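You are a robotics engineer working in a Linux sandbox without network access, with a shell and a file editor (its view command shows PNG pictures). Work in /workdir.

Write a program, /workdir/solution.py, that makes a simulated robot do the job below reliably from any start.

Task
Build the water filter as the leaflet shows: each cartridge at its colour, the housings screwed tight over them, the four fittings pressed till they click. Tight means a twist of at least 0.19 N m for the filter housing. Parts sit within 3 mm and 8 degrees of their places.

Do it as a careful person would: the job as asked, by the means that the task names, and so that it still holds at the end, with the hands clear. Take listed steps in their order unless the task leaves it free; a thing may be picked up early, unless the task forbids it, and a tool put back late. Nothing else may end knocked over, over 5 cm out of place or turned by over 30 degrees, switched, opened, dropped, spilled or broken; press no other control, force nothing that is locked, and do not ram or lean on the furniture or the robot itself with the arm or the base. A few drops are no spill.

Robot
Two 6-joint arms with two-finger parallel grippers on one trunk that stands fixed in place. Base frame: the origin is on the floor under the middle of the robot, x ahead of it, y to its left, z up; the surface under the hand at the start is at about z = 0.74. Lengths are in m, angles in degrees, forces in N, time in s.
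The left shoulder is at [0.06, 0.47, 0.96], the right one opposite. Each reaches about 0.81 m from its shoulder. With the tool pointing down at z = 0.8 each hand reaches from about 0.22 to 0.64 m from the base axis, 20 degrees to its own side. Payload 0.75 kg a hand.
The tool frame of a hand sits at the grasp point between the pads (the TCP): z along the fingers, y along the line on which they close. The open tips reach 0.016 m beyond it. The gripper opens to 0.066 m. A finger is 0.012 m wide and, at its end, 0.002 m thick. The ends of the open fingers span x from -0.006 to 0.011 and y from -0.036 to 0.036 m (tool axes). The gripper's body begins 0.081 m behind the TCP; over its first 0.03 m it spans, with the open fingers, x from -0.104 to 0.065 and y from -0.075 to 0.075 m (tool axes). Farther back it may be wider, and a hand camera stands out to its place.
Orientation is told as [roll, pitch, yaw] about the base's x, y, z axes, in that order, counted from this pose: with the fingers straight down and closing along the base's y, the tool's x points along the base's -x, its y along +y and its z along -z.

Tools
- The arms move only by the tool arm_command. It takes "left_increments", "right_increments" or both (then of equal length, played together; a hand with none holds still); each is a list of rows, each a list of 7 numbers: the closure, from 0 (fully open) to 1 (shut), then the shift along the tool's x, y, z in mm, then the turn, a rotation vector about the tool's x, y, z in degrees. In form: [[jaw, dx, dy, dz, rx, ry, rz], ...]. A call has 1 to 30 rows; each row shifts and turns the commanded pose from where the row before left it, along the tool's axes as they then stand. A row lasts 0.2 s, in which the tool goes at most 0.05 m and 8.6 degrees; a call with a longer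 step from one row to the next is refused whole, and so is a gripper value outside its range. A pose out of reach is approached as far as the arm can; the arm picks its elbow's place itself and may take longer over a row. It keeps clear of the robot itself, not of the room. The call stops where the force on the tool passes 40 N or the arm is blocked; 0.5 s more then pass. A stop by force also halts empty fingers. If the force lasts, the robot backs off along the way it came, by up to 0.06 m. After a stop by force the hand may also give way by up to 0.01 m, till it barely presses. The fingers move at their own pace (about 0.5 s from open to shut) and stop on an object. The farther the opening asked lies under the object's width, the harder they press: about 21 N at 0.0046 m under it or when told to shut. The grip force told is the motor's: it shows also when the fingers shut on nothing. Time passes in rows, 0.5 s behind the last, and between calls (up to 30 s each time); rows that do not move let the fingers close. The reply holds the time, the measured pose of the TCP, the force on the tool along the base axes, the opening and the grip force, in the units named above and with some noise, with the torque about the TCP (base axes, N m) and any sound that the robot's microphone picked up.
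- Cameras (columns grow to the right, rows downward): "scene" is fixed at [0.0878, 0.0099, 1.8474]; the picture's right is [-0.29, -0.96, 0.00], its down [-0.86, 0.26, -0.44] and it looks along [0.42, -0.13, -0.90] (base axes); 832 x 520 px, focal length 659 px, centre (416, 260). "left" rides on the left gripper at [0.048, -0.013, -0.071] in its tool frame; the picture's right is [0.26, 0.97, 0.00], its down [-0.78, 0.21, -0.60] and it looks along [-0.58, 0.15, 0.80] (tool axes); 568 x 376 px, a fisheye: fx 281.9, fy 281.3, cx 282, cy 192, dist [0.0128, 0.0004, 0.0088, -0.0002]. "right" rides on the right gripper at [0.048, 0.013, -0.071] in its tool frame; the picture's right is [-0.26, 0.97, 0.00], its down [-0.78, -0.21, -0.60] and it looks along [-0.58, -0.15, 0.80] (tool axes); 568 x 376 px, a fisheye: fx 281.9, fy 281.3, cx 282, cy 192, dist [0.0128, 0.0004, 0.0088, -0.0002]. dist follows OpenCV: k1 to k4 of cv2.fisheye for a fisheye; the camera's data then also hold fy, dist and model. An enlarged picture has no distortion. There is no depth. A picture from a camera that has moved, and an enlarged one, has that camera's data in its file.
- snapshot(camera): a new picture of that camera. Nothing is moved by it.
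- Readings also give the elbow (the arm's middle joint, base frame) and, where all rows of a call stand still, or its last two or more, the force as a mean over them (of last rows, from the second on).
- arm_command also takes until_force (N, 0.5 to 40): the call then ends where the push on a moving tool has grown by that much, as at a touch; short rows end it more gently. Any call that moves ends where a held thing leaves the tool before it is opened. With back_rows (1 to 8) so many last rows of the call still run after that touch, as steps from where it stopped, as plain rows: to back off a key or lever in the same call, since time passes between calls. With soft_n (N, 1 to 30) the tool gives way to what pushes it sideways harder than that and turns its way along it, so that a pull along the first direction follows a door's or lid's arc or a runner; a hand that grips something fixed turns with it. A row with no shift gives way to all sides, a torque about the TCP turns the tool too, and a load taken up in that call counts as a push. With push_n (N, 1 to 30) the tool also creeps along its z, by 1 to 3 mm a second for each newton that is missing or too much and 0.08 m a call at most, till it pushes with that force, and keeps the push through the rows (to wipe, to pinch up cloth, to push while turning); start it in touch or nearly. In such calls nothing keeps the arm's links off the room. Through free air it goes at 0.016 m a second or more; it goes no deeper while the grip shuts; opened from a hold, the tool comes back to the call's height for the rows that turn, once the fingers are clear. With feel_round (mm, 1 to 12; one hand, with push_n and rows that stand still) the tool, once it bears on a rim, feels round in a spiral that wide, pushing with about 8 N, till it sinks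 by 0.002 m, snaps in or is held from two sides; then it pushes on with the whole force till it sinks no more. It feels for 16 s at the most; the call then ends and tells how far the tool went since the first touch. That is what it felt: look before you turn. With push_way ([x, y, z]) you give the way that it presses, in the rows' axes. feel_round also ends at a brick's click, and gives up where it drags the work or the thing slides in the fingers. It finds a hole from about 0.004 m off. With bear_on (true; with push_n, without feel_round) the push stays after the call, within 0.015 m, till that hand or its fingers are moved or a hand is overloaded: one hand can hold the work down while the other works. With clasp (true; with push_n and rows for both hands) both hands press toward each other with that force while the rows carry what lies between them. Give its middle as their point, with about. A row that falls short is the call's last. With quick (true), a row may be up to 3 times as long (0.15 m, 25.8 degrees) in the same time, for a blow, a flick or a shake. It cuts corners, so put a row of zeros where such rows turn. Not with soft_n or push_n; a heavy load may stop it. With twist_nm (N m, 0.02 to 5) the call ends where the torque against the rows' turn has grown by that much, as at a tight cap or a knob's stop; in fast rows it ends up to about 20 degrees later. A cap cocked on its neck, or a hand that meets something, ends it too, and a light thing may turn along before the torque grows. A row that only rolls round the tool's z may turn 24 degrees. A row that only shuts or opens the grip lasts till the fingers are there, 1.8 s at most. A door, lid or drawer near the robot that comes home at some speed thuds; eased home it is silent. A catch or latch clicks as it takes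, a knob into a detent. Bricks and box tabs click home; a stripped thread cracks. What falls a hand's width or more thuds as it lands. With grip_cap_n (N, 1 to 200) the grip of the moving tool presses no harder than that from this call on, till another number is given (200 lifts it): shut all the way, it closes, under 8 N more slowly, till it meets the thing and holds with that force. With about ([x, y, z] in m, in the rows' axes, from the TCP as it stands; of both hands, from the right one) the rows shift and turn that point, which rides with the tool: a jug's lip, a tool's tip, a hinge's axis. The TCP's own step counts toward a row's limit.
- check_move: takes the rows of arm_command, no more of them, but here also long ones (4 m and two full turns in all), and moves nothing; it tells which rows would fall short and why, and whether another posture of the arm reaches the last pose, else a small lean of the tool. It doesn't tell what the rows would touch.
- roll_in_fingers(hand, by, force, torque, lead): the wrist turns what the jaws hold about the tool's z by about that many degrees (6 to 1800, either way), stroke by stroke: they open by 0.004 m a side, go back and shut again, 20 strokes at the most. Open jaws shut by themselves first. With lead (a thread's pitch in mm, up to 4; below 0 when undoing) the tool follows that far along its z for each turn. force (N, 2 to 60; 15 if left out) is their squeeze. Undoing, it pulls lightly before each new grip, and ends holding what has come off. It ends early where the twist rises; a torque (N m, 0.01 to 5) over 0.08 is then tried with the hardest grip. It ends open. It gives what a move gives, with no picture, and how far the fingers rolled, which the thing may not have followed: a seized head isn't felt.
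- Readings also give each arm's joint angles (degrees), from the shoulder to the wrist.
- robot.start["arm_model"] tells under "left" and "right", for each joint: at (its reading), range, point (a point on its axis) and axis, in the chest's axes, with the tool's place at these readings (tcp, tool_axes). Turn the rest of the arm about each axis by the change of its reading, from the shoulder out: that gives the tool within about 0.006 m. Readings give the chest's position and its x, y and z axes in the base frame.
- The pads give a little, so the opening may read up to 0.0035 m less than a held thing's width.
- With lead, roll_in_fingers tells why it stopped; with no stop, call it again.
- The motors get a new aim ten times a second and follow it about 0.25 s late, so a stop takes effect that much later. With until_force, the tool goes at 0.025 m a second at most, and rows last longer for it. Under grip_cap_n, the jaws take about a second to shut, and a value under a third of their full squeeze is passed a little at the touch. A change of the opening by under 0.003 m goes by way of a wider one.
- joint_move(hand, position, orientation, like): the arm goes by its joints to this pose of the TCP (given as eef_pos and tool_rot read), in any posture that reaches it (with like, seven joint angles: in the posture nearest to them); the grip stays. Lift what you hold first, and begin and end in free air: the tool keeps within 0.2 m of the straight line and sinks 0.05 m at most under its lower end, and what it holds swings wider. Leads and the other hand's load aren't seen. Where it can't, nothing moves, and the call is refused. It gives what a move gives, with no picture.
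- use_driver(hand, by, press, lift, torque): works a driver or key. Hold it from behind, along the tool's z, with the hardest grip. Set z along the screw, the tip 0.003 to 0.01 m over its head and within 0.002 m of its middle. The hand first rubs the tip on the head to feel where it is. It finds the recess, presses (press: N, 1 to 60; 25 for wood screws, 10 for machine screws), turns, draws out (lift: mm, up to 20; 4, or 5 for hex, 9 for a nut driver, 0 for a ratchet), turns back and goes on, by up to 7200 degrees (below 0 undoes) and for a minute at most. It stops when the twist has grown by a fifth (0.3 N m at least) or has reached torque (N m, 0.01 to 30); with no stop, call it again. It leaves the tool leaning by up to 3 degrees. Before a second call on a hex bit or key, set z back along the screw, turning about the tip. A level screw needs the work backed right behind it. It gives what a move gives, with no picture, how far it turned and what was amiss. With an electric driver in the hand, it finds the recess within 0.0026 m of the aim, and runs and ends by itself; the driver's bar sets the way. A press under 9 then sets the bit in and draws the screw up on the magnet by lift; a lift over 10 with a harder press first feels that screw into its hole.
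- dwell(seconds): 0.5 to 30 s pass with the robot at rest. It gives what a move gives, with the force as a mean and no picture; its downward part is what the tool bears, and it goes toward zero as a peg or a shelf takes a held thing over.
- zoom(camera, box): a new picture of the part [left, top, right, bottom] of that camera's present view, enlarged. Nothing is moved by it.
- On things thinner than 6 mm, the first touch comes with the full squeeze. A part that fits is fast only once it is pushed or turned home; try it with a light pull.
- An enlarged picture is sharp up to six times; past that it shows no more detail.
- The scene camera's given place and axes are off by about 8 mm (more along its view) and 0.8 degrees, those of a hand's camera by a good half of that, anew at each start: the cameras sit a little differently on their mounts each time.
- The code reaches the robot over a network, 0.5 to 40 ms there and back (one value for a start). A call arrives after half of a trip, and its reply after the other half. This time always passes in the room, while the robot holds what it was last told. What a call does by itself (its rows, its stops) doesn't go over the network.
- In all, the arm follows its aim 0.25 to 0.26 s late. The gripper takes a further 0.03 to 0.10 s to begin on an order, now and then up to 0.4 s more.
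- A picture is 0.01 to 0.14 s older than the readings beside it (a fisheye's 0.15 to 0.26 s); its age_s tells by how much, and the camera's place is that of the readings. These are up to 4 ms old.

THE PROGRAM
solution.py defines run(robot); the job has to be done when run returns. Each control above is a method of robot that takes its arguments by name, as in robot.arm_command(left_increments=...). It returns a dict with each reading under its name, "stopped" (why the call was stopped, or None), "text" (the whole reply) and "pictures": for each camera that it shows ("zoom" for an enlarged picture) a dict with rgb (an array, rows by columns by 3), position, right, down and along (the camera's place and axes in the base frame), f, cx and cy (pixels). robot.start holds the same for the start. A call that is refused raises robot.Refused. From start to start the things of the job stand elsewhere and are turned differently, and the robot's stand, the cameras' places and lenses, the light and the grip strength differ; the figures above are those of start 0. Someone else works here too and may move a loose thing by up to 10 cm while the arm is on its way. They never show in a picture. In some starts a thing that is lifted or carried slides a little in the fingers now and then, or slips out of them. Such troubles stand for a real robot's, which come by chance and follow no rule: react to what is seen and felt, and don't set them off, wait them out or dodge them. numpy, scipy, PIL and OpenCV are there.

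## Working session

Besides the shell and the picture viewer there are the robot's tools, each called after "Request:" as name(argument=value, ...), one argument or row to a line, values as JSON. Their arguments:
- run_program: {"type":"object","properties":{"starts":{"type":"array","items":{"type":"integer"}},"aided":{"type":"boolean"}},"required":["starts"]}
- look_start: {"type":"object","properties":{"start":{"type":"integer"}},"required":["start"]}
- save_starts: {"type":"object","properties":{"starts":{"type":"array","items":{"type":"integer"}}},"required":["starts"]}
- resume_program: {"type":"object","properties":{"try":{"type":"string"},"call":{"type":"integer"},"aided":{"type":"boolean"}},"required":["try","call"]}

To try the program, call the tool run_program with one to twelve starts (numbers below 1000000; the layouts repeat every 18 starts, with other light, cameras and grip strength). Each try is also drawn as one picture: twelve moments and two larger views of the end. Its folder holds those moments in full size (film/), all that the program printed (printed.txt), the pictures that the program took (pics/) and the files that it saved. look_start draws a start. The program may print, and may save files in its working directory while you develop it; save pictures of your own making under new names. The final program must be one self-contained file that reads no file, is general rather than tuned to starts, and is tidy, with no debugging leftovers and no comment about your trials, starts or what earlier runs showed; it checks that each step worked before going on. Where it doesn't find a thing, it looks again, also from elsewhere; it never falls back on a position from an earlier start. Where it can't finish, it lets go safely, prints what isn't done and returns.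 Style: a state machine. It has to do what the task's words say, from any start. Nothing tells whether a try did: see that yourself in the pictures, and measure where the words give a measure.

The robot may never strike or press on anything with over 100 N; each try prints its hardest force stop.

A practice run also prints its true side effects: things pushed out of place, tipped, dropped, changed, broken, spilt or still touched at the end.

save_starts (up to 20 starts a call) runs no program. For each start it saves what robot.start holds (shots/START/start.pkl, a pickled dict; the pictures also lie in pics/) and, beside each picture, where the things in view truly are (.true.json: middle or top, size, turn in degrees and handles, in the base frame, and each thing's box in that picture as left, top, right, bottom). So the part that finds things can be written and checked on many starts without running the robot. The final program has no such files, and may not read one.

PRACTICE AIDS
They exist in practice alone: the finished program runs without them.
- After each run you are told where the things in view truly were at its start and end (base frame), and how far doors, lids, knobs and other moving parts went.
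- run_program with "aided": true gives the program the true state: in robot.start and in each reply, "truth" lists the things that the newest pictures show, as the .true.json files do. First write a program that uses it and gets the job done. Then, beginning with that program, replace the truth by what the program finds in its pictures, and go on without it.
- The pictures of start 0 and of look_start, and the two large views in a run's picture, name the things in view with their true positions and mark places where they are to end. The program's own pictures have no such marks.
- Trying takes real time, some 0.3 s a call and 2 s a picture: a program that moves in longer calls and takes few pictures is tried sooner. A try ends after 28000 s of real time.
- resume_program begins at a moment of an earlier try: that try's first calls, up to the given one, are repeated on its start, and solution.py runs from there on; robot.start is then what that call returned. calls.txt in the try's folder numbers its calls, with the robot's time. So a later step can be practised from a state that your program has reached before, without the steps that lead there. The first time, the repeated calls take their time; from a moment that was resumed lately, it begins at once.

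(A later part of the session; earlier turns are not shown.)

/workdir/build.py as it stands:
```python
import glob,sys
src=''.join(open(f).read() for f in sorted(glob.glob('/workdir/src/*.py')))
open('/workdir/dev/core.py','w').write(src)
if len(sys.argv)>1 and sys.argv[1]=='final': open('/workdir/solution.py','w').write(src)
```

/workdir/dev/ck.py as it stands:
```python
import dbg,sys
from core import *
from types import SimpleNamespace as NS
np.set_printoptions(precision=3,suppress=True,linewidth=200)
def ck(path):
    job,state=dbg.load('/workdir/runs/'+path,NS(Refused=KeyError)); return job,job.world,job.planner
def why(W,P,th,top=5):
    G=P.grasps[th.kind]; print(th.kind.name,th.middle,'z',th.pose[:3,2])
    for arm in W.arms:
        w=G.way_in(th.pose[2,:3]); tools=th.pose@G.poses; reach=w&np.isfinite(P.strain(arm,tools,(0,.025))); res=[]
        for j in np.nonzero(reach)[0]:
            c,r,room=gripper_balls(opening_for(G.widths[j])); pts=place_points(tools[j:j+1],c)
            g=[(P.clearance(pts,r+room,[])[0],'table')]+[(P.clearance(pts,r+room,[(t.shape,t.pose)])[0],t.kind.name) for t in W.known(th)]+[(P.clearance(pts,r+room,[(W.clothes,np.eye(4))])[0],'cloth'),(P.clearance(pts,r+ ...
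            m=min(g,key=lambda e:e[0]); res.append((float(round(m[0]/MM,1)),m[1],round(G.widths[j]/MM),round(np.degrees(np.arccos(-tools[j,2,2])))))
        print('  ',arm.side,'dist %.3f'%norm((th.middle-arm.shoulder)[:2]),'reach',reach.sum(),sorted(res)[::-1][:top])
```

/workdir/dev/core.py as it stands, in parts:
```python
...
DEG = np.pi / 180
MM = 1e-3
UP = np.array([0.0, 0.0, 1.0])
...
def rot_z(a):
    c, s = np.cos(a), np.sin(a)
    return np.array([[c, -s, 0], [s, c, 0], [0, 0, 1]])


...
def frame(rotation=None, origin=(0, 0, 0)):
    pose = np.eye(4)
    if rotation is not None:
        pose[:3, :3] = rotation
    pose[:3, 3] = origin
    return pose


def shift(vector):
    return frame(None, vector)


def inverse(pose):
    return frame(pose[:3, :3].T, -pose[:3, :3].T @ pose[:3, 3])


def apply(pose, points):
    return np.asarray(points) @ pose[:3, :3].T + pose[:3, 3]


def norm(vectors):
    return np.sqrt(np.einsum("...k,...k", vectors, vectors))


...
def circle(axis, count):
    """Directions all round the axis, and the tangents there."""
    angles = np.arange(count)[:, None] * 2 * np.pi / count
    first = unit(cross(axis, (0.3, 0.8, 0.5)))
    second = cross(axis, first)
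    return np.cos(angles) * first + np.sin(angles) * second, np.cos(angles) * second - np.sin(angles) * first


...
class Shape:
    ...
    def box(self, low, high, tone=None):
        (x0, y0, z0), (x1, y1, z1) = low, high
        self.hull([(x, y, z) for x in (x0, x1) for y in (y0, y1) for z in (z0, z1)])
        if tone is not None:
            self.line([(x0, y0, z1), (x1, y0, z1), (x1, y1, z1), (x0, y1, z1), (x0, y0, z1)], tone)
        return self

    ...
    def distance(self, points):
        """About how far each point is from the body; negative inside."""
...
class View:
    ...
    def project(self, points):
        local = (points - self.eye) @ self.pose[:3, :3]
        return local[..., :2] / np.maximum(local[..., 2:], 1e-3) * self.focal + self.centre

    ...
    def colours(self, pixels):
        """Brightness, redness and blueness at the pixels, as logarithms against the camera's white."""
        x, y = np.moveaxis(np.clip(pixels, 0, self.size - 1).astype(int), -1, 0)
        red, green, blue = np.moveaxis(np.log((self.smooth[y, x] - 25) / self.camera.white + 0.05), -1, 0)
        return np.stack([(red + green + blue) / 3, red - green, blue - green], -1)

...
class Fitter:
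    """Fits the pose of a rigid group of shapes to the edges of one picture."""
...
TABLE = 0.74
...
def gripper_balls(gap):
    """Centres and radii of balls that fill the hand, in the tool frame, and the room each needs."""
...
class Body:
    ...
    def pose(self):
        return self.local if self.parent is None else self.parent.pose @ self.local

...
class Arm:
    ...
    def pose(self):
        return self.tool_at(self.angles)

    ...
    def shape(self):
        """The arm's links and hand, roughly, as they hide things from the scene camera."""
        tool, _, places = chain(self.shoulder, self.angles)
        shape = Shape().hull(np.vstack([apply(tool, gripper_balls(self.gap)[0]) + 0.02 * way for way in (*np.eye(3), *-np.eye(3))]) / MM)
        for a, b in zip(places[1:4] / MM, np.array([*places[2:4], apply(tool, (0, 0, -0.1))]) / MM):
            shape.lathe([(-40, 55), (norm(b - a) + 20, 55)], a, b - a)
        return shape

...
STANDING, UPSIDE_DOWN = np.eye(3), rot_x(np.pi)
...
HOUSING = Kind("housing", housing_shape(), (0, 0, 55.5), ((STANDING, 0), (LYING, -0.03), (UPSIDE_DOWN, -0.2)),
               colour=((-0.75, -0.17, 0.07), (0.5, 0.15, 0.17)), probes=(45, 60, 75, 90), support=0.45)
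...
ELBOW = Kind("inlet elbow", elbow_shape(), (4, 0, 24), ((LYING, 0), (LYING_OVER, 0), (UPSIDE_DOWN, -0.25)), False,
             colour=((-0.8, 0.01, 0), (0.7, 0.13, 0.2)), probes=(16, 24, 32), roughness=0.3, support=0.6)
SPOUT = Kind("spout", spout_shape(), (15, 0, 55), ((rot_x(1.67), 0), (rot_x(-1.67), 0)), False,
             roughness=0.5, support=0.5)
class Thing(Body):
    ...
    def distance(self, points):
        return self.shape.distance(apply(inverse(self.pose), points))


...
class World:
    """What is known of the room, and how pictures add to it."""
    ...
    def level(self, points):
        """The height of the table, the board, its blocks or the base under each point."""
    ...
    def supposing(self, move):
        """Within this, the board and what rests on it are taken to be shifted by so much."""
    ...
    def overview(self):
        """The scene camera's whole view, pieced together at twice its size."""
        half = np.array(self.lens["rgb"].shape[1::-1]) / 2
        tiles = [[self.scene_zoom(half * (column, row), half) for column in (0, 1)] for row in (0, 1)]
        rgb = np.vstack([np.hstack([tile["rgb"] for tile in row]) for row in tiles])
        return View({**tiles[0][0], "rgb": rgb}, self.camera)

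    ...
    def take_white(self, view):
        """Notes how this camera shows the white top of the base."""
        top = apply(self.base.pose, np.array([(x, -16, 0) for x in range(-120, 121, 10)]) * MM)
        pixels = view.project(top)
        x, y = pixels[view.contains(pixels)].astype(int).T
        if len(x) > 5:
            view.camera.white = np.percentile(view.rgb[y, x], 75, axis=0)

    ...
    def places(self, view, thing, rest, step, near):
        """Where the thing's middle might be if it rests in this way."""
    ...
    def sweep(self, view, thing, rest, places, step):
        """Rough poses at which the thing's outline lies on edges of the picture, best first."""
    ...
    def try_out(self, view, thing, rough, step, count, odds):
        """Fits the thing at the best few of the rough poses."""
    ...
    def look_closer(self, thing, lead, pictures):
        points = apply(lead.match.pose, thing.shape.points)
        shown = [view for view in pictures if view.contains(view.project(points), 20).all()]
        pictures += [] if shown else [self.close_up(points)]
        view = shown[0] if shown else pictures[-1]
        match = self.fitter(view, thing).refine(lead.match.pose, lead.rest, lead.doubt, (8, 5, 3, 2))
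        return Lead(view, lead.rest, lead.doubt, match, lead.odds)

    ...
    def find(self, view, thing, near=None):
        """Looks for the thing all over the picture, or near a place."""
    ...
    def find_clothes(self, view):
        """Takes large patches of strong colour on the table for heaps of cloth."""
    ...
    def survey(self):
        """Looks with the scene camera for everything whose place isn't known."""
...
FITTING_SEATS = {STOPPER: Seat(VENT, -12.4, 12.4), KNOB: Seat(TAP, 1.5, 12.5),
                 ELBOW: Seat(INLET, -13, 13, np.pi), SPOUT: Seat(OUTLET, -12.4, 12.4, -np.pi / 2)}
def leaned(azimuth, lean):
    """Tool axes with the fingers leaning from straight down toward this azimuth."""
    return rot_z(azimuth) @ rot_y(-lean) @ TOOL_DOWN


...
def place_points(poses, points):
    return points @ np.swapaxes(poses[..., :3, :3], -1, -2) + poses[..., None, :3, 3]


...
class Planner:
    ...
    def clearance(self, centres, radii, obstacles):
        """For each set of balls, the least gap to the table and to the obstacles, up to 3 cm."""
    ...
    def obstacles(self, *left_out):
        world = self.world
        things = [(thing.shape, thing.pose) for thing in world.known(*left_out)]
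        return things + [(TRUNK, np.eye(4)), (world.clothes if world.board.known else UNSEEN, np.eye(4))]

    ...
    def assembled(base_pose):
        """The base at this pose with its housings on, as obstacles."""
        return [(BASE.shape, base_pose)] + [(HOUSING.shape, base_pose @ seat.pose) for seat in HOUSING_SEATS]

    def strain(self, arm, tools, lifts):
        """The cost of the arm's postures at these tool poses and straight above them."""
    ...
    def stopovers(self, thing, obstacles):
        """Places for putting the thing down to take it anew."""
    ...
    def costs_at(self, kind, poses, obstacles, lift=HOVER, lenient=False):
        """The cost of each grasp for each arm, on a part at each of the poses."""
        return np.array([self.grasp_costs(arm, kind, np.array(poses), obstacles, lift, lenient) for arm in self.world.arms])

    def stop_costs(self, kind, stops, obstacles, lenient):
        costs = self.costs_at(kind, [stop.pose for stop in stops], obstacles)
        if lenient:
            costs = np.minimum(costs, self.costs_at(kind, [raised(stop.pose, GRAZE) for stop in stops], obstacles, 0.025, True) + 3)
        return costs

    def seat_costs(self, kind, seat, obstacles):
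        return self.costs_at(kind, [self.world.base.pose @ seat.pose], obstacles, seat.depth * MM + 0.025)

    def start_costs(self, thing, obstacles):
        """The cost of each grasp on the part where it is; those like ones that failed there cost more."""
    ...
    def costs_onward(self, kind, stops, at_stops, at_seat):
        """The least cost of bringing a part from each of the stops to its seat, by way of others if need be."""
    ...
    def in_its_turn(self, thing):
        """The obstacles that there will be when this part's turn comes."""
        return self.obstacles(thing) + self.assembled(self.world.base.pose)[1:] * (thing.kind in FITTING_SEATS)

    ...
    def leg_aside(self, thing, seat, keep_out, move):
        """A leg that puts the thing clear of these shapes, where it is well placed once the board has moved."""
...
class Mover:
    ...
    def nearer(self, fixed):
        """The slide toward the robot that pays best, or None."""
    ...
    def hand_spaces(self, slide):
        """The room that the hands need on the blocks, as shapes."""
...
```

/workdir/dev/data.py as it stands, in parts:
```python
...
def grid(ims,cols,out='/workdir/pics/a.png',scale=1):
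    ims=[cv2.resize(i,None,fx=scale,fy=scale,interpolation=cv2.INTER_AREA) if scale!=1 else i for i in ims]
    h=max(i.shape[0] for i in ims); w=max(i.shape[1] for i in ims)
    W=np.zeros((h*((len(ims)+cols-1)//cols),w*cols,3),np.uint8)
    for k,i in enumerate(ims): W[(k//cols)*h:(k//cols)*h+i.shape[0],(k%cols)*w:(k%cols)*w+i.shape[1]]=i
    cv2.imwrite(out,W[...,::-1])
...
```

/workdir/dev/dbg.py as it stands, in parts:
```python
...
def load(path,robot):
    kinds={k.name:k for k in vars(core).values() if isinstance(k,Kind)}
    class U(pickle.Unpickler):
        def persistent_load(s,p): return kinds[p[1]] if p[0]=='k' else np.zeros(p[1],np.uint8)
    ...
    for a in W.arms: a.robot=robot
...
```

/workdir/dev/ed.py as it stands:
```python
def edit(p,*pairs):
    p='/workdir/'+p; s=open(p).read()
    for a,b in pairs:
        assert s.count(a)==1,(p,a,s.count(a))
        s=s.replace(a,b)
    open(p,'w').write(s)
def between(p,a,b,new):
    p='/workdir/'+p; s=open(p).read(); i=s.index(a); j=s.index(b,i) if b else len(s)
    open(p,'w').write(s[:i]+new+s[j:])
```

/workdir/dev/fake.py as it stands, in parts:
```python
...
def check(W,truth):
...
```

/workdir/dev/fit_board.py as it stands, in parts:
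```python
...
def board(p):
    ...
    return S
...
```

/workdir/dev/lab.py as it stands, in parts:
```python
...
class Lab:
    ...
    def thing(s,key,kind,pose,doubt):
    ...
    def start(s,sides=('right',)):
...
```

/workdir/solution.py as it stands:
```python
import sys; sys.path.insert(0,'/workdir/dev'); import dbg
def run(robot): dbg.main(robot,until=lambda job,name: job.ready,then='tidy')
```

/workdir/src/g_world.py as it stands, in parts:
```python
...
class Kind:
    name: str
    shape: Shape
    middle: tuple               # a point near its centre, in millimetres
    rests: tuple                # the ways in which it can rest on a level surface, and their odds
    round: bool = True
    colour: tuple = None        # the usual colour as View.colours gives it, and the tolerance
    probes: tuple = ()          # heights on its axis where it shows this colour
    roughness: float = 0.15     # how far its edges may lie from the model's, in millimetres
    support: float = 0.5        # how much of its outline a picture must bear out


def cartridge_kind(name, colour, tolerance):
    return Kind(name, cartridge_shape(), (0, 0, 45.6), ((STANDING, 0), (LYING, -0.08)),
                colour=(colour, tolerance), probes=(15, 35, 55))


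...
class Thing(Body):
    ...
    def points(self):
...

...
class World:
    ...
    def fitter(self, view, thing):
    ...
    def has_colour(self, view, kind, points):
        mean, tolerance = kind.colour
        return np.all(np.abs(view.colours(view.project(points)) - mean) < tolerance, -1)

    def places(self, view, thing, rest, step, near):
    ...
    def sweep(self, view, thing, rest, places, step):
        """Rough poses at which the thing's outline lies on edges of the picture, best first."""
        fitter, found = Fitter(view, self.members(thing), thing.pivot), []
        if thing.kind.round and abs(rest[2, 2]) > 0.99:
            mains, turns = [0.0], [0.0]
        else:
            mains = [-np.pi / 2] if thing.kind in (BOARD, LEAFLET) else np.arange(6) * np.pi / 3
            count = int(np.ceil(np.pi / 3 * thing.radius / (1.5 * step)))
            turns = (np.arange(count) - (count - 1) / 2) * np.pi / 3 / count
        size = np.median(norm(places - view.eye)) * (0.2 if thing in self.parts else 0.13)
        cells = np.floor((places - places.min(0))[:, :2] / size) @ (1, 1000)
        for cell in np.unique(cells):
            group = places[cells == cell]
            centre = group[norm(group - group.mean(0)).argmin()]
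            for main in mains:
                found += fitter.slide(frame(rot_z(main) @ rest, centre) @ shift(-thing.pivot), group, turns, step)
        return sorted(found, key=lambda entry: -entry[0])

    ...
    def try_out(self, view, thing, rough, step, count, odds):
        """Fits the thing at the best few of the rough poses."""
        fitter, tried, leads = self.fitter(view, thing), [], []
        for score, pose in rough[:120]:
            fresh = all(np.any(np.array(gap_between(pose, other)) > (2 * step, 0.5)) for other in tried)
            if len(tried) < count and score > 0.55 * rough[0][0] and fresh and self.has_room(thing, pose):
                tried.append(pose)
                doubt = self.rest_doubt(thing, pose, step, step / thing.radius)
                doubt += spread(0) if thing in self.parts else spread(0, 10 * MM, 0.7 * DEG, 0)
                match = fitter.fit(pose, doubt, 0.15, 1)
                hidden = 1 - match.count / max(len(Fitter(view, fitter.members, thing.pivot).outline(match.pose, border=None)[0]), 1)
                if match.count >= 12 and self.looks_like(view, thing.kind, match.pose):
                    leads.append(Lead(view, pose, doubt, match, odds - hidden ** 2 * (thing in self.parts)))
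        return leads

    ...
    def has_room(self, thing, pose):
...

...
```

```bash
cd /workdir/dev; cat > replay.py <<'E'
"""Replays the first survey of a run from its recorded scene pictures."""
from shapefit import *
import pickle,time,sys,json,glob
np.set_printoptions(precision=2,suppress=True,linewidth=200)
def pic(f):
    c=json.load(open(f)); c['rgb']=cv2.imread(f[:-4]+'png')[...,::-1].copy(); return c
class Replay:
    def __init__(s,run):
        d=f'/workdir/runs/{run}/pics/'; s.N=int(run.split('start')[1]); s.start=pickle.load(open(f'/workdir/shots/{s.N%18}/start.pkl','rb')); s.n=0
        s.L=s.start['pictures']['scene']=pic(d+'000_scene.json'); Z=[]
        for f in sorted(glob.glob(d+'*_zoom.json'),key=lambda f:int(f.split('/')[-1].split('_')[0])):
            if json.load(open(f))['position']!=s.L['position']: break
            Z.append(pic(f))
        s.M=dict(Z[0],rgb=np.vstack([np.hstack([Z[0]['rgb'],Z[1]['rgb']]),np.hstack([Z[2]['rgb'],Z[3]['rgb']])])); s.Z=sorted(Z[4:],key=lambda z:z['f'])
        for h,sg in (('left',1),('right',-1)):
            s.start[h+'_eef_pos']=[.06+.28*np.cos(70*DEG),sg*(.47+.28*np.sin(70*DEG)),1.06]; s.start[h+'_tool_rot']=[0,0,sg*70]
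    def zoom(s,camera,box):
        s.n+=1; L=s.L; k=832/(box[2]-box[0]); c=dict(L,f=L['f']*k,cx=(L['cx']-box[0])*k,cy=(L['cy']-box[1])*k); out=None
        for src in [s.M]+(s.Z if k>2.1 else []):
            r=c['f']/src['f']; A=np.array([[r,0,c['cx']-r*src['cx']+(r-1)/2],[0,r,c['cy']-r*src['cy']+(r-1)/2]])
            im=cv2.warpAffine(src['rgb'],A,(832,520),flags=cv2.INTER_CUBIC,borderMode=cv2.BORDER_REPLICATE); m=cv2.warpAffine(np.ones((src['rgb'].shape[:2]),np.uint8),A,(832,520),flags=cv2.INTER_NEAREST)>0
            if out is None: out=im
            else: out[m]=im[m]
        c['rgb']=out; return {'pictures':{'zoom':c}}
def truth(n):
    t=json.load(open(f'/workdir/shots/{n%18}/pics/000_scene.true.json')); return t if isinstance(t,list) else t['things']
def fix_of(W,T):
    tb=[t for t in T if t['name']=='filter base'][0]; return frame(rot_z(tb['yaw']*DEG),[*tb['centre'][:2],.7824])@inverse(W.base.pose)
if __name__=='__main__':
    from fake import check
    for run in sys.argv[1:]:
        R=Replay(run); W=World(R); t=time.time(); W.survey(); T=truth(R.N)
        print(run,f'{time.time()-t:.0f}s z{R.n}',check(W,T) if any(t['name']=='filter base' for t in T) else [t.kind.name for t in W.things if not t.known],flush=True)
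        if os.environ.get('SAVE'): pickle.dump(([(th.known,th.pose) for th in W.things],W.clothes),open(f'/workdir/dev/w{R.N%18}.pkl','wb'))
E
cat > t11.py <<'E'
from replay import *
ims=[]
for run,p in (('021_start9',(.377,.034,.795)),('021_start12',(.426,.076,.795)),('021_start13',(.435,.126,.795))):
    R=Replay(run); W=World(R); v=W.overview()
    for th in W.things[:3]:
        W.find(v,th)
        if th is W.base: W.take_white(v); W.find_clothes(v)
    p=np.array(p)+W.board.middle*(1,1,0)-np.array({9:(.465,-.117,0),12:(.48,-.12,0),13:(.48,-.12,0)}[R.N])
    print(run,'white',W.camera.white,'colours',v.colours(v.project(p+np.outer([-.03,-.015,0,.015,.03,.045],UP))).tolist().__repr__()[:0]); print(v.colours(v.project(p+np.outer([-.03,-.015,0,.015,.03],UP))).T)
    th=W.parts[2]; pl=W.places(v,th,STANDING,.004+.03*th.radius,None); print(len(pl),'nearest place',norm(pl-p).min() if len(pl) else None)
    sw=W.sweep(v,th,STANDING,pl,.004+.03*th.radius); print([(round(float(s),2),round(float(norm(apply(P,th.pivot)-p))*1e3)) for s,P in sw[:8]])
    L=W.try_out(v,th,sw,.004+.03*th.radius,5,0); print([(round(l.merit,2),round(float(norm(apply(l.match.pose,th.pivot)-p))*1e3)) for l in L])
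    for l in L[:3]:
        l2=W.look_closer(th,l,[]); print('  closer',round(l2.merit,2))
    u=v.project(p).astype(int); ims.append(cv2.resize(v.rgb[u[1]-60:u[1]+60,u[0]-60:u[0]+60],None,fx=3,fy=3,interpolation=cv2.INTER_CUBIC))
data.grid(ims,3)
E
python3 t11.py
```

```text
021_start9 white [255. 255. 255.] colours 
[[-0.73 -2.57 -2.35 -1.44 -1.35]
 [ 0.08  0.39  0.33  0.15  0.14]
 [-0.2  -0.32 -0.45 -0.36 -0.38]]
5939 nearest place 0.004789291560229416
[(0.63, 109), (0.59, 7), (0.57, 56), (0.56, 210), (0.56, 471), (0.53, 117), (0.49, 466), (0.48, 189)]
[(np.float64(0.37), 209), (np.float64(0.31), 467)]
  closer 0.27
  closer 0.06
021_start12 white [229. 236. 233.] colours 
[[-0.69 -1.48 -2.6  -2.29 -1.54]
 [ 0.06  0.08  0.24  0.17  0.12]
 [-0.17 -0.23 -0.32 -0.43 -0.33]]
5324 nearest place 0.004732623095488131
[(0.6, 14), (0.55, 257), (0.53, 380), (0.5, 56), (0.48, 110), (0.47, 398), (0.45, 699), (0.44, 717)]
[(np.float64(0.28), 261), (np.float64(0.37), 56), (np.float64(0.6), 114)]
  closer 0.19
  closer 0.29
  closer 0.54
021_start13 white [235. 244. 249.] colours 
[[-0.19 -0.08 -0.08 -0.09 -1.36]
 [ 0.04  0.04  0.04  0.04  0.13]
 [-0.14 -0.16 -0.17 -0.16 -0.38]]
5098 nearest place 0.0021491663751957413
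[(0.85, 2), (0.48, 180), (0.39, 84), (0.36, 47), (0.36, 300), (0.35, 506), (0.35, 90), (0.34, 722)]
[(np.float64(0.71), 5), (np.float64(0.37), 179)]
  closer 0.75
  closer 0.24
```

View /workdir/pics/a.png

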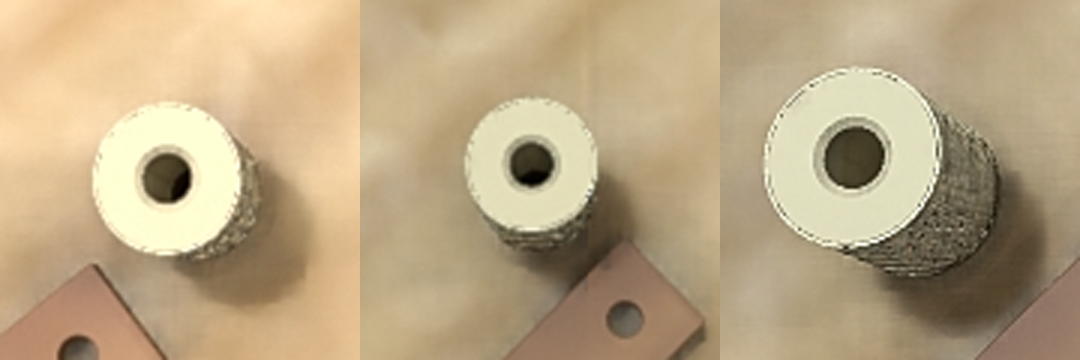

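```bash
cd /workdir/dev; python3 - <<'E'
from ed import edit
edit('src/g_world.py',
("""        mean, tolerance = kind.colour
        return np.all(np.abs(view.colours(view.project(points)) - mean) < tolerance, -1)
""","""        \"\"\"Whether the picture has the kind's colour at each point, or round it where a bore may be in the way.\"\"\"
        mean, tolerance = kind.colour
        ring = np.vstack([np.zeros(3), circle(view.pose[:3, 2], 6)[0] * kind.bore * MM])
        fits = np.all(np.abs(view.colours(view.project(points[:, None] + ring)) - mean) < tolerance, -1)
        return fits[:, 0] | (fits.sum(1) > 3)
"""),
("""    roughness: float = 0.15 ""","""    bore: float = 0.0           # a radius that passes its bore, in millimetres
    roughness: float = 0.15 """),
("probes=(15, 35, 55))","probes=(15, 35, 55, 75), bore=13.5)"))
E
cd ..; python3 build.py; cd dev; (SAVE=1 python3 replay.py 021_start9 021_start5 021_start3 021_start6 > /tmp/a.txt 2>&1 & SAVE=1 python3 replay.py 021_start12 021_start13 021_start7 021_start14 > /tmp/b.txt 2>&1; wait); cat /tmp/a.txt /tmp/b.txt | cut -c1-300; ls ../runs/021_start6/ck* ../runs/021_start7/ck* ../runs/021_start3/ck*
```

```text
021_start9 31s z17 []
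021_start5 30s z18 []
021_start3 31s z16 ['housing MISSING']
021_start6 27s z17 []
021_start12 34s z18 []
021_start13 32s z18 []
021_start7 27s z19 ['spout e7 tilt 74/98']
021_start14 24s z17 []
../runs/021_start3/ck0.pkl
../runs/021_start3/ck100.pkl
../runs/021_start3/ck104.pkl
../runs/021_start3/ck105.pkl
../runs/021_start3/ck126.pkl
../runs/021_start3/ck132.pkl
../runs/021_start3/ck133.pkl
../runs/021_start3/ck21.pkl
../runs/021_start3/ck33.pkl
../runs/021_start3/ck42.pkl
../runs/021_start3/ck45.pkl
../runs/021_start3/ck49.pkl
../runs/021_start3/ck50.pkl
../runs/021_start3/ck71.pkl
../runs/021_start3/ck81.pkl
../runs/021_start3/ck85.pkl
../runs/021_start3/ck87.pkl
../runs/021_start3/ck97.pkl
../runs/021_start6/ck0.pkl
../runs/021_start6/ck20.pkl
../runs/021_start6/ck31.pkl
../runs/021_start6/ck51.pkl
../runs/021_start6/ck56.pkl
../runs/021_start6/ck60.pkl
../runs/021_start6/ck63.pkl
../runs/021_start7/ck0.pkl
../runs/021_start7/ck119.pkl
../runs/021_start7/ck21.pkl
../runs/021_start7/ck32.pkl
../runs/021_start7/ck34.pkl
../runs/021_start7/ck35.pkl
../runs/021_start7/ck44.pkl
../runs/021_start7/ck47.pkl
../runs/021_start7/ck51.pkl
../runs/021_start7/ck52.pkl
../runs/021_start7/ck88.pkl
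../runs/021_start7/ck95.pkl
../runs/021_start7/ck96.pkl
```

```bash
cd /workdir/dev; cat > t12.py <<'E'
from replay import *
R=Replay(sys.argv[1]); W=World(R)
f0=W.look_closer
def lc(th,l,p):
    r=f0(th,l,p); print('   ',th.kind.name,apply(l.match.pose,th.pivot)*1e3,'up %.1f'%l.match.pose[2,2],'far %.2f close %.2f'%(l.merit,r.merit),'sup %.2f st %.1f'%(r.match.support,r.match.strain)); return r
W.look_closer=lc
m0=W.measure
def m(view,th,*a,**k):
    o=Fitter.refine; L=[]
    def rf(s,*a): r=o(s,*a); L.append(r); return r
    Fitter.refine=rf; r=m0(view,th,*a,**k); Fitter.refine=o; print(th.kind.name,r,'sup %.2f st %.1f'%(L[-1].support,L[-1].strain),th.middle*1e3); return r
W.measure=m; W.survey()
E
python3 t12.py 021_start3 > /tmp/a.txt 2>&1 &
cat > t13.py <<'E'
from ck import *
job,W,P=ck('021_start6/ck63.pkl'); th=W.parts[8]; why(W,P,th); print(th.points.min(0),th.points.max(0), W.board.middle)
print(P.start_costs(th,P.obstacles(th)).min(-1))
job,W,P=ck('021_start7/ck35.pkl'); th=W.parts[9]; mv=np.array([-.11,0,0])
with W.supposing(mv):
    b=W.base.pose; print('base',b[:3,3]); print('seat',P.seat_costs(SPOUT,FITTING_SEATS[SPOUT],P.assembled(b)).min(-1).ravel(),P.costs_at(SPOUT,[b@FITTING_SEATS[SPOUT].pose],P.assembled(b),.04).min(-1).ravel())
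    later=P.in_its_turn(th); stops=P.stopovers(th,later); at=P.stop_costs(SPOUT,stops,later,True); se=P.seat_costs(SPOUT,FITTING_SEATS[SPOUT],P.assembled(b))
    on=P.costs_onward(SPOUT,stops,at,se); print(len(stops),np.isfinite(on).sum(),on.min())
    for s,o in list(zip(stops,on))[::12]: print(s.pose[:3,3],round(s.pose[2,2],1),round(o,1),end='; ')
E
python3 t13.py 2>&1 | cut -c1-1500; wait; cat /tmp/a.txt
```

```text
[63] inlet elbow [ 0.267 -0.042  0.76 ] z [0.523 0.103 0.846]
[63]    right dist 0.475 reach 154 [(13.9, 'board', 18, 8), (13.8, 'trunk', 18, 2), (13.3, 'trunk', 18, 8), (12.9, 'board', 18, 20), (12.4, 'board', 18, 8)]
[63]    left dist 0.554 reach 132 [(13.9, 'board', 18, 8), (13.8, 'trunk', 18, 2), (13.3, 'trunk', 18, 8), (12.9, 'board', 18, 20), (12.4, 'board', 18, 8)]
[63] [ 0.248 -0.053  0.74 ] [ 0.291 -0.032  0.779] [ 0.436 -0.171  0.748]
[63] [0.048 0.061]
[35] base [ 0.486 -0.082  0.783]
[35] seat [0.128   inf] [0.128   inf]
[35] 153 138 2.4435879359206307
Traceback (most recent call last):
  File "/workdir/dev/t13.py", line 9, in <module>
    for s,o in list(zip(stops,on))[::12]: print(s.pose[:3,3],round(s.pose[2,2],1),round(o,1),end='; ')
                                          ~~~~~^^^^^^^^^^^^^^^^^^^^^^^^^^^^^^^^^^^^^^^^^^^^^^^^^^^^^^^
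TypeError: <lambda>() got an unexpected keyword argument 'end'
board True sup 0.89 st 0.9 [484.77 -78.66 749.  ]
filter base True sup 0.80 st 0.5 [597.66 -28.69 782.51]
leaflet True sup 0.92 st 1.3 [871.29 -89.51 868.39]
    fine cartridge [632.58 177.09 794.63] up 1.0 far 0.85 close 0.90 sup 0.91 st 1.9
fine cartridge True sup 0.91 st 1.9 [631.95 176.19 794.83]
    carbon cartridge [554.79 192.75 794.61] up 1.0 far 0.87 close 0.89 sup 0.90 st 2.0
carbon cartridge True sup 0.90 st 2.0 [554.46 191.99 794.83]
    sediment cartridge [429.64 163.41 794.64] up 1.0 far 0.74 close 0.61 sup 0.63 st 2.3
sediment cartridge True sup 0.64 st 2.0 [427.77 160.82 794.58]
    housing [ 473.4  -281.99  804.57] up 1.0 far 0.74 close 0.60 sup 0.62 st 2.6
    housing [ 641.79 -197.66  806.03] up 1.0 far 0.67 close 0.73 sup 0.75 st 2.5
    housing [ 645.81 -199.05  794.28] up 1.0 far 0.67 close 0.62 sup 0.68 st 4.0
housing True sup 0.75 st 2.3 [ 638.61 -196.69  810.62]
    housing [ 472.18 -281.12  804.56] up 1.0 far 0.74 close 0.61 sup 0.63 st 2.5
housing True sup 0.64 st 2.2 [ 471.16 -280.19  804.83]
    housing [ 549.11 -380.09  775.28] up 0.2 far 0.41 close 0.29 sup 0.32 st 1.3
    housing [ 548.22 -380.05  776.43] up 0.2 far 0.40 close 0.25 sup 0.29 st 1.7
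    housing [ 546.12 -382.36  776.41] up 0.2 far 0.38 close 0.25 sup 0.30 st 2.9
    vent stopper [291.72 -83.42 758.99] up 1.0 far 0.85 close 0.88 sup 0.89 st 1.0
vent stopper True sup 0.90 st 0.5 [291.16 -84.01 758.99]
    tap knob [343.37 -78.76 758.51] up 1.0 far 0.99 close 0.84 sup 0.85 st 0.8
tap knob True sup 0.86 st 0.4 [342.89 -79.27 758.52]
    inlet elbow [ 298.25 -147.69  748.53] up -0.0 far 0.84 close 0.69 sup 0.69 st 1.5
inlet elbow True sup 0.86 st 0.3 [ 298.72 -147.72  750.94]
    spout [ 551.36 -289.81  758.53] up -0.1 far 0.63 close 0.61 sup 0.64 st 1.2
    spout [ 551.64 -290.38  758.78] up -0.1 far 0.62 close 0.61 sup 0.66 st 2.6
    spout [571.39 356.81 749.65] up -0.1 far 0.48 close 0.42 sup 0.43 st 1.0
    spout [571.47 356.88 749.55] up -0.1 far 0.48 close 0.42 sup 0.42 st 1.8
spout True sup 0.65 st 0.7 [ 551.17 -291.64  758.78]
```

```bash
cd /workdir/dev; cat > t11.py <<'E'
from replay import *
R=Replay('021_start3'); W=World(R); v=W.overview()
for th in W.things[:8]:
    W.find(v,th)
    if th is W.base: W.take_white(v); W.find_clothes(v)
p=np.array([.532,-.36,.805])
print('white',W.camera.white); print(v.colours(v.project(p+np.outer([-.01,0,.005,.02,.035],UP))).T)
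th=W.parts[5]; pl=W.places(v,th,STANDING,.004+.03*th.radius,None); print(len(pl),'nearest place',norm(pl-p).min() if len(pl) else None, W.clothes.distance(p[None]))
sw=v.sweeps[HOUSING,0]; print([(round(float(s),2),round(float(norm(apply(P,th.pivot)-p))*1e3)) for s,P in sw[:14]])
L=W.try_out(v,th,sw,.004+.03*th.radius,5,0); print([(round(l.merit,2),round(float(norm(apply(l.match.pose,th.pivot)-p))*1e3)) for l in L])
u=v.project(p).astype(int); data.grid([cv2.resize(v.rgb[u[1]-120:u[1]+120,u[0]-200:u[0]+160],None,fx=2,fy=2,interpolation=cv2.INTER_CUBIC)],1)
E
python3 t11.py &
cat > t13.py <<'E'
from ck import *
import builtins; print=builtins.print
job,W,P=ck('021_start6/ck63.pkl'); th=W.parts[8]; M=job.mover; print([p.kind.name for p in job.put_aside])
s=M.nearer([]); print(s.move,[b.kind.name for b in s.blockers]); mv=s.move
starts=P.start_costs(th,P.obstacles(th))
with W.supposing(mv):
    later=P.in_its_turn(th); stops=P.stopovers(th,later+[(x,shift(mv)) for x in M.hand_spaces(s)]); print(len(stops),th.pose[:3,3])
    stops = [stop for stop in stops if W.level(stop.pose[None, :3, 3])[0] > TABLE]; print(len(stops),sum(x.support is not None for x in stops))
    at=P.stop_costs(ELBOW,stops,later,True); print(np.isfinite(at).any(-1).sum(1))
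print(np.isfinite(starts).sum(1), np.isfinite(at[:,:,np.isfinite(starts).any(0)]).any(-1).sum(1))
job,W,P=ck('021_start7/ck35.pkl'); th=W.parts[9]; M=job.mover; s=M.nearer([]); mv=s.move
starts=P.start_costs(th,P.obstacles(th)); print('7 starts',np.isfinite(starts).sum(1),starts.min(1))
with W.supposing(mv):
    b=W.base.pose; later=P.in_its_turn(th); stops=P.stopovers(th,later+[(x,shift(mv)) for x in M.hand_spaces(s)]); stops = [stop for stop in stops if W.level(stop.pose[None, :3, 3])[0] > TABLE]
    at=P.stop_costs(SPOUT,stops,later,True); se=P.seat_costs(SPOUT,FITTING_SEATS[SPOUT],P.assembled(b))
    on=P.costs_onward(SPOUT,stops,at,np.minimum(se,30)); print(len(stops),sum(x.support is not None for x in stops),on.min())
E
python3 t13.py 2>&1 | grep -v stroke | cut -c1-1500; wait
```

```text
white [255. 255. 250.]
[[-0.69 -0.66 -0.67 -0.72 -0.68]
 [-0.04 -0.05 -0.05 -0.09 -0.1 ]
 [-0.01  0.    0.01  0.05  0.04]]
272 nearest place 0.003304037099551008 [0.08]
[(0.92, 198), (0.88, 105), (0.71, 204), (0.5, 4), (0.47, 84), (0.26, 41), (0.24, 185), (0.21, 162), (0.12, 334), (0.11, 444), (0.09, 300), (0.08, 67), (0.07, 578), (-0.08, 237)]
[]
['sediment cartridge', 'inlet elbow', 'inlet elbow']
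[-0.064  0.    -0.   ] ['inlet elbow']
271 [ 0.187 -0.045  0.742]
247 31
[235 109]
[49 42] [31 19]
7 starts [85  0] [0.21  inf]
76 28 2.4435675916321973
```

View /workdir/pics/a.png

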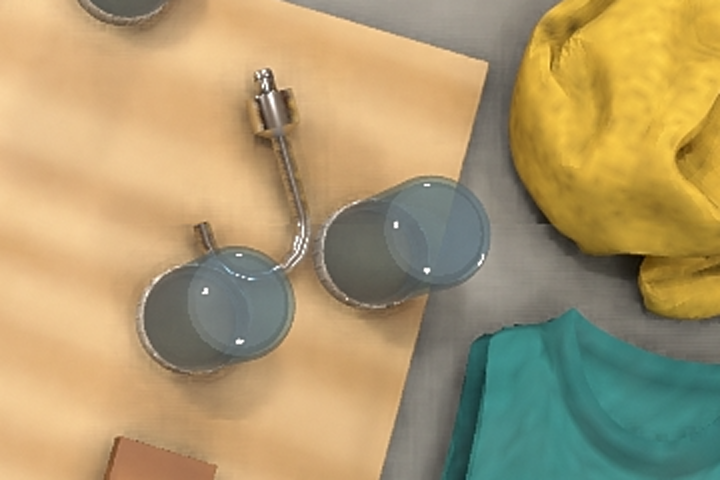

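```bash
cd /workdir/dev; python3 - <<'E'
from ed import edit
edit('src/g_world.py',
("""        size = np.median(norm(places - view.eye)) * (0.2 if thing in self.parts else 0.13)
""","""        size = np.median(norm(places - view.eye)) * (0.2 if thing in self.parts and np.ptp(thing.shape.points @ rest[2]) < 0.06 else 0.11)
"""),
("""        fitter, tried, leads = self.fitter(view, thing), [], []
""","""        fitter, tried, leads, least = self.fitter(view, thing), [], [], 0.0
"""),
("""score > 0.55 * rough[0][0] and fresh and self.has_room(thing, pose):
                tried.append(pose)
""","""score > least and fresh and self.has_room(thing, pose):
                tried, least = tried + [pose], max(least, 0.55 * score)
"""))
E
cd ..; python3 build.py; cd dev
cat > t13.py <<'E'
from ck import *
import builtins; print=builtins.print
job,W,P=ck('021_start6/ck63.pkl'); th=W.parts[8]; M=job.mover
s=M.nearer([]); mv=s.move
f=P.cheapest_leg
def g(thing,starts,stops,at,onward):
    print(np.isfinite(starts).sum(1),np.isfinite(at).any(-1).sum(1),np.isfinite(onward).sum(),np.isfinite(starts[:,None]+at).any(-1).sum(1))
    G=P.grasps[thing.kind]
    for a in (0,1): print([(round(G.widths[j]*1e3),np.round(G.poses[j][:3,2],1).tolist()) for j in np.nonzero(np.isfinite(starts[a]))[0][::4]])
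    print({tuple(np.round(s.pose[:3,3],2)) for s in stops if s.support})
    return f(thing,starts,stops,at,onward)
P.cheapest_leg=g
print(P.leg_aside(th,FITTING_SEATS[ELBOW],M.hand_spaces(s),mv))
E
python3 t13.py 2>&1 | grep -v stroke | cut -c1-700 & python3 replay.py 021_start3; wait
```

```text
[49 42] [176  48] 180 [0 0]
[(18, [0.0, 0.0, -1.0]), (18, [-0.2, 0.0, -1.0]), (18, [0.2, 0.1, -1.0]), (18, [0.4, -0.1, -0.9]), (18, [0.5, 0.1, -0.8]), (18, [0.5, 0.1, -0.8]), (18, [0.0, 0.0, -1.0]), (18, [-0.2, 0.0, -1.0]), (18, [0.2, -0.1, -1.0]), (18, [0.4, 0.1, -0.9]), (18, [0.4, -0.2, -0.9]), (18, [0.5, 0.3, -0.8]), (18, [0.5, 0.1, -0.8])]
[(18, [0.0, 0.0, -1.0]), (18, [0.2, -0.0, -1.0]), (18, [0.4, -0.1, -0.9]), (18, [0.6, 0.0, -0.8]), (18, [0.6, -0.0, -0.8]), (18, [0.7, 0.2, -0.7]), (18, [0.2, -0.1, -1.0]), (18, [0.2, 0.1, -1.0]), (18, [0.4, -0.2, -0.9]), (18, [0.4, -0.0, -0.9]), (18, [0.6, -0.0, -0.8])]
set()
None
021_start3 29s z18 []
```

```bash
cd /workdir/dev; cat > t14.py <<'E'
from plan import *
np.set_printoptions(precision=1,suppress=True,linewidth=200)
W=load(6); P=Planner(W)
def table(base,label,extra=14):
    ob=P.assembled(base)+[(STOPPER.shape,base@FITTING_SEATS[STOPPER].pose),(KNOB.shape,base@FITTING_SEATS[KNOB].pose)]
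    seat=base@FITTING_SEATS[ELBOW].pose; res=[]
    for h in (20.5,25,30,34.5):
        az,ln=np.meshgrid(np.arange(0,360,5)*DEG,np.arange(-72,73,3)*DEG); az=az.ravel(); ln=ln.ravel()
        G=np.array([frame(leaned(a,l),np.array([0,0,h])*MM-leaned(a,l)@PINCH) for a,l in zip(az,ln)])
        c,r,room=gripper_balls(.019); ok=np.all(ELBOW.shape.distance(place_points(G,c))>r-.3*MM,1); G=G[ok]; az=az[ok]; ln=ln[ok]
        T=seat@G; c,r,room=gripper_balls(.018+extra*MM)
        for arm in W.arms:
            k=np.nonzero(np.isfinite(P.strain(arm,T,(0,.03))))[0]
            if len(k)==0: continue
            g=P.clearance(place_points(T[k],c),r,ob); j=g.argmax(); res.append((round(g[j]*1e3,1),arm.side[0],h,round(az[k[j]]/DEG),round(ln[k[j]]/DEG),int((g>.004).sum())))
    print(label,[tuple(map(lambda v: v if isinstance(v,str) else float(v),r)) for r in sorted(res)[::-1][:4]])
for dx,dy in ((.06,0),(.075,0),(.06,.03)):
    b=frame(rot_z(-171*DEG),(.536-dx,-.116+dy,.7824))
    table(b,(dx,dy,14)); table(b,(dx,dy,6),6)
for name,(x,y,yaw,dx) in {'5':(.488,-.068,169,.11),'9':(.591,-.086,176,.095),'13':(.531,-.057,173,.11),'13b':(.531,-.057,173,.03)}.items():
    table(frame(rot_z(yaw*DEG),(x-dx,y,.7824)),name)
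E
python3 t14.py
```

```text
(0.06, 0, 14) [(13.0, 'l', 34.5, 145.0, -48.0, 18.0), (8.1, 'r', 34.5, 150.0, -57.0, 6.0), (1.7, 'l', 20.5, 140.0, -48.0, 0.0), (1.0, 'r', 30.0, 155.0, -60.0, 0.0)]
(0.06, 0, 6) [(13.2, 'l', 34.5, 145.0, -51.0, 18.0), (8.1, 'r', 34.5, 150.0, -57.0, 6.0), (2.1, 'l', 20.5, 140.0, -48.0, 0.0), (1.0, 'r', 30.0, 155.0, -60.0, 0.0)]
(0.075, 0, 14) [(13.0, 'l', 34.5, 145.0, -48.0, 23.0), (8.1, 'r', 34.5, 150.0, -57.0, 8.0), (2.2, 'r', 20.5, 150.0, -42.0, 0.0), (2.1, 'l', 20.5, 145.0, -45.0, 0.0)]
(0.075, 0, 6) [(13.2, 'l', 34.5, 145.0, -51.0, 23.0), (8.1, 'r', 34.5, 150.0, -57.0, 8.0), (2.2, 'r', 20.5, 150.0, -42.0, 0.0), (2.1, 'l', 20.5, 145.0, -45.0, 0.0)]
(0.06, 0.03, 14) [(13.0, 'l', 34.5, 145.0, -48.0, 26.0), (2.3, 'l', 20.5, 145.0, -39.0, 0.0), (1.0, 'l', 30.0, 155.0, -60.0, 0.0), (-2.5, 'l', 25.0, 335.0, 45.0, 0.0)]
(0.06, 0.03, 6) [(13.2, 'l', 34.5, 145.0, -51.0, 26.0), (2.3, 'l', 20.5, 145.0, -39.0, 0.0), (1.0, 'l', 30.0, 155.0, -60.0, 0.0), (-2.5, 'l', 25.0, 335.0, 45.0, 0.0)]
5 [(9.0, 'l', 34.5, 325.0, 42.0, 4.0), (2.7, 'l', 20.5, 150.0, -30.0, 0.0), (1.8, 'l', 25.0, 330.0, 33.0, 0.0), (1.0, 'l', 30.0, 155.0, -60.0, 0.0)]
9 [(10.5, 'l', 34.5, 145.0, -54.0, 8.0), (1.3, 'l', 20.5, 320.0, 54.0, 0.0), (1.0, 'l', 30.0, 155.0, -60.0, 0.0), (-2.6, 'l', 25.0, 335.0, 60.0, 0.0)]
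13 [(11.3, 'l', 34.5, 145.0, -45.0, 6.0), (2.7, 'l', 20.5, 150.0, -30.0, 0.0), (1.8, 'l', 25.0, 330.0, 33.0, 0.0), (1.0, 'l', 30.0, 155.0, -60.0, 0.0)]
13b [(10.4, 'l', 34.5, 325.0, 54.0, 6.0), (1.4, 'l', 20.5, 320.0, 48.0, 0.0), (0.3, 'l', 30.0, 155.0, -57.0, 0.0), (-3.1, 'l', 25.0, 335.0, 48.0, 0.0)]
```

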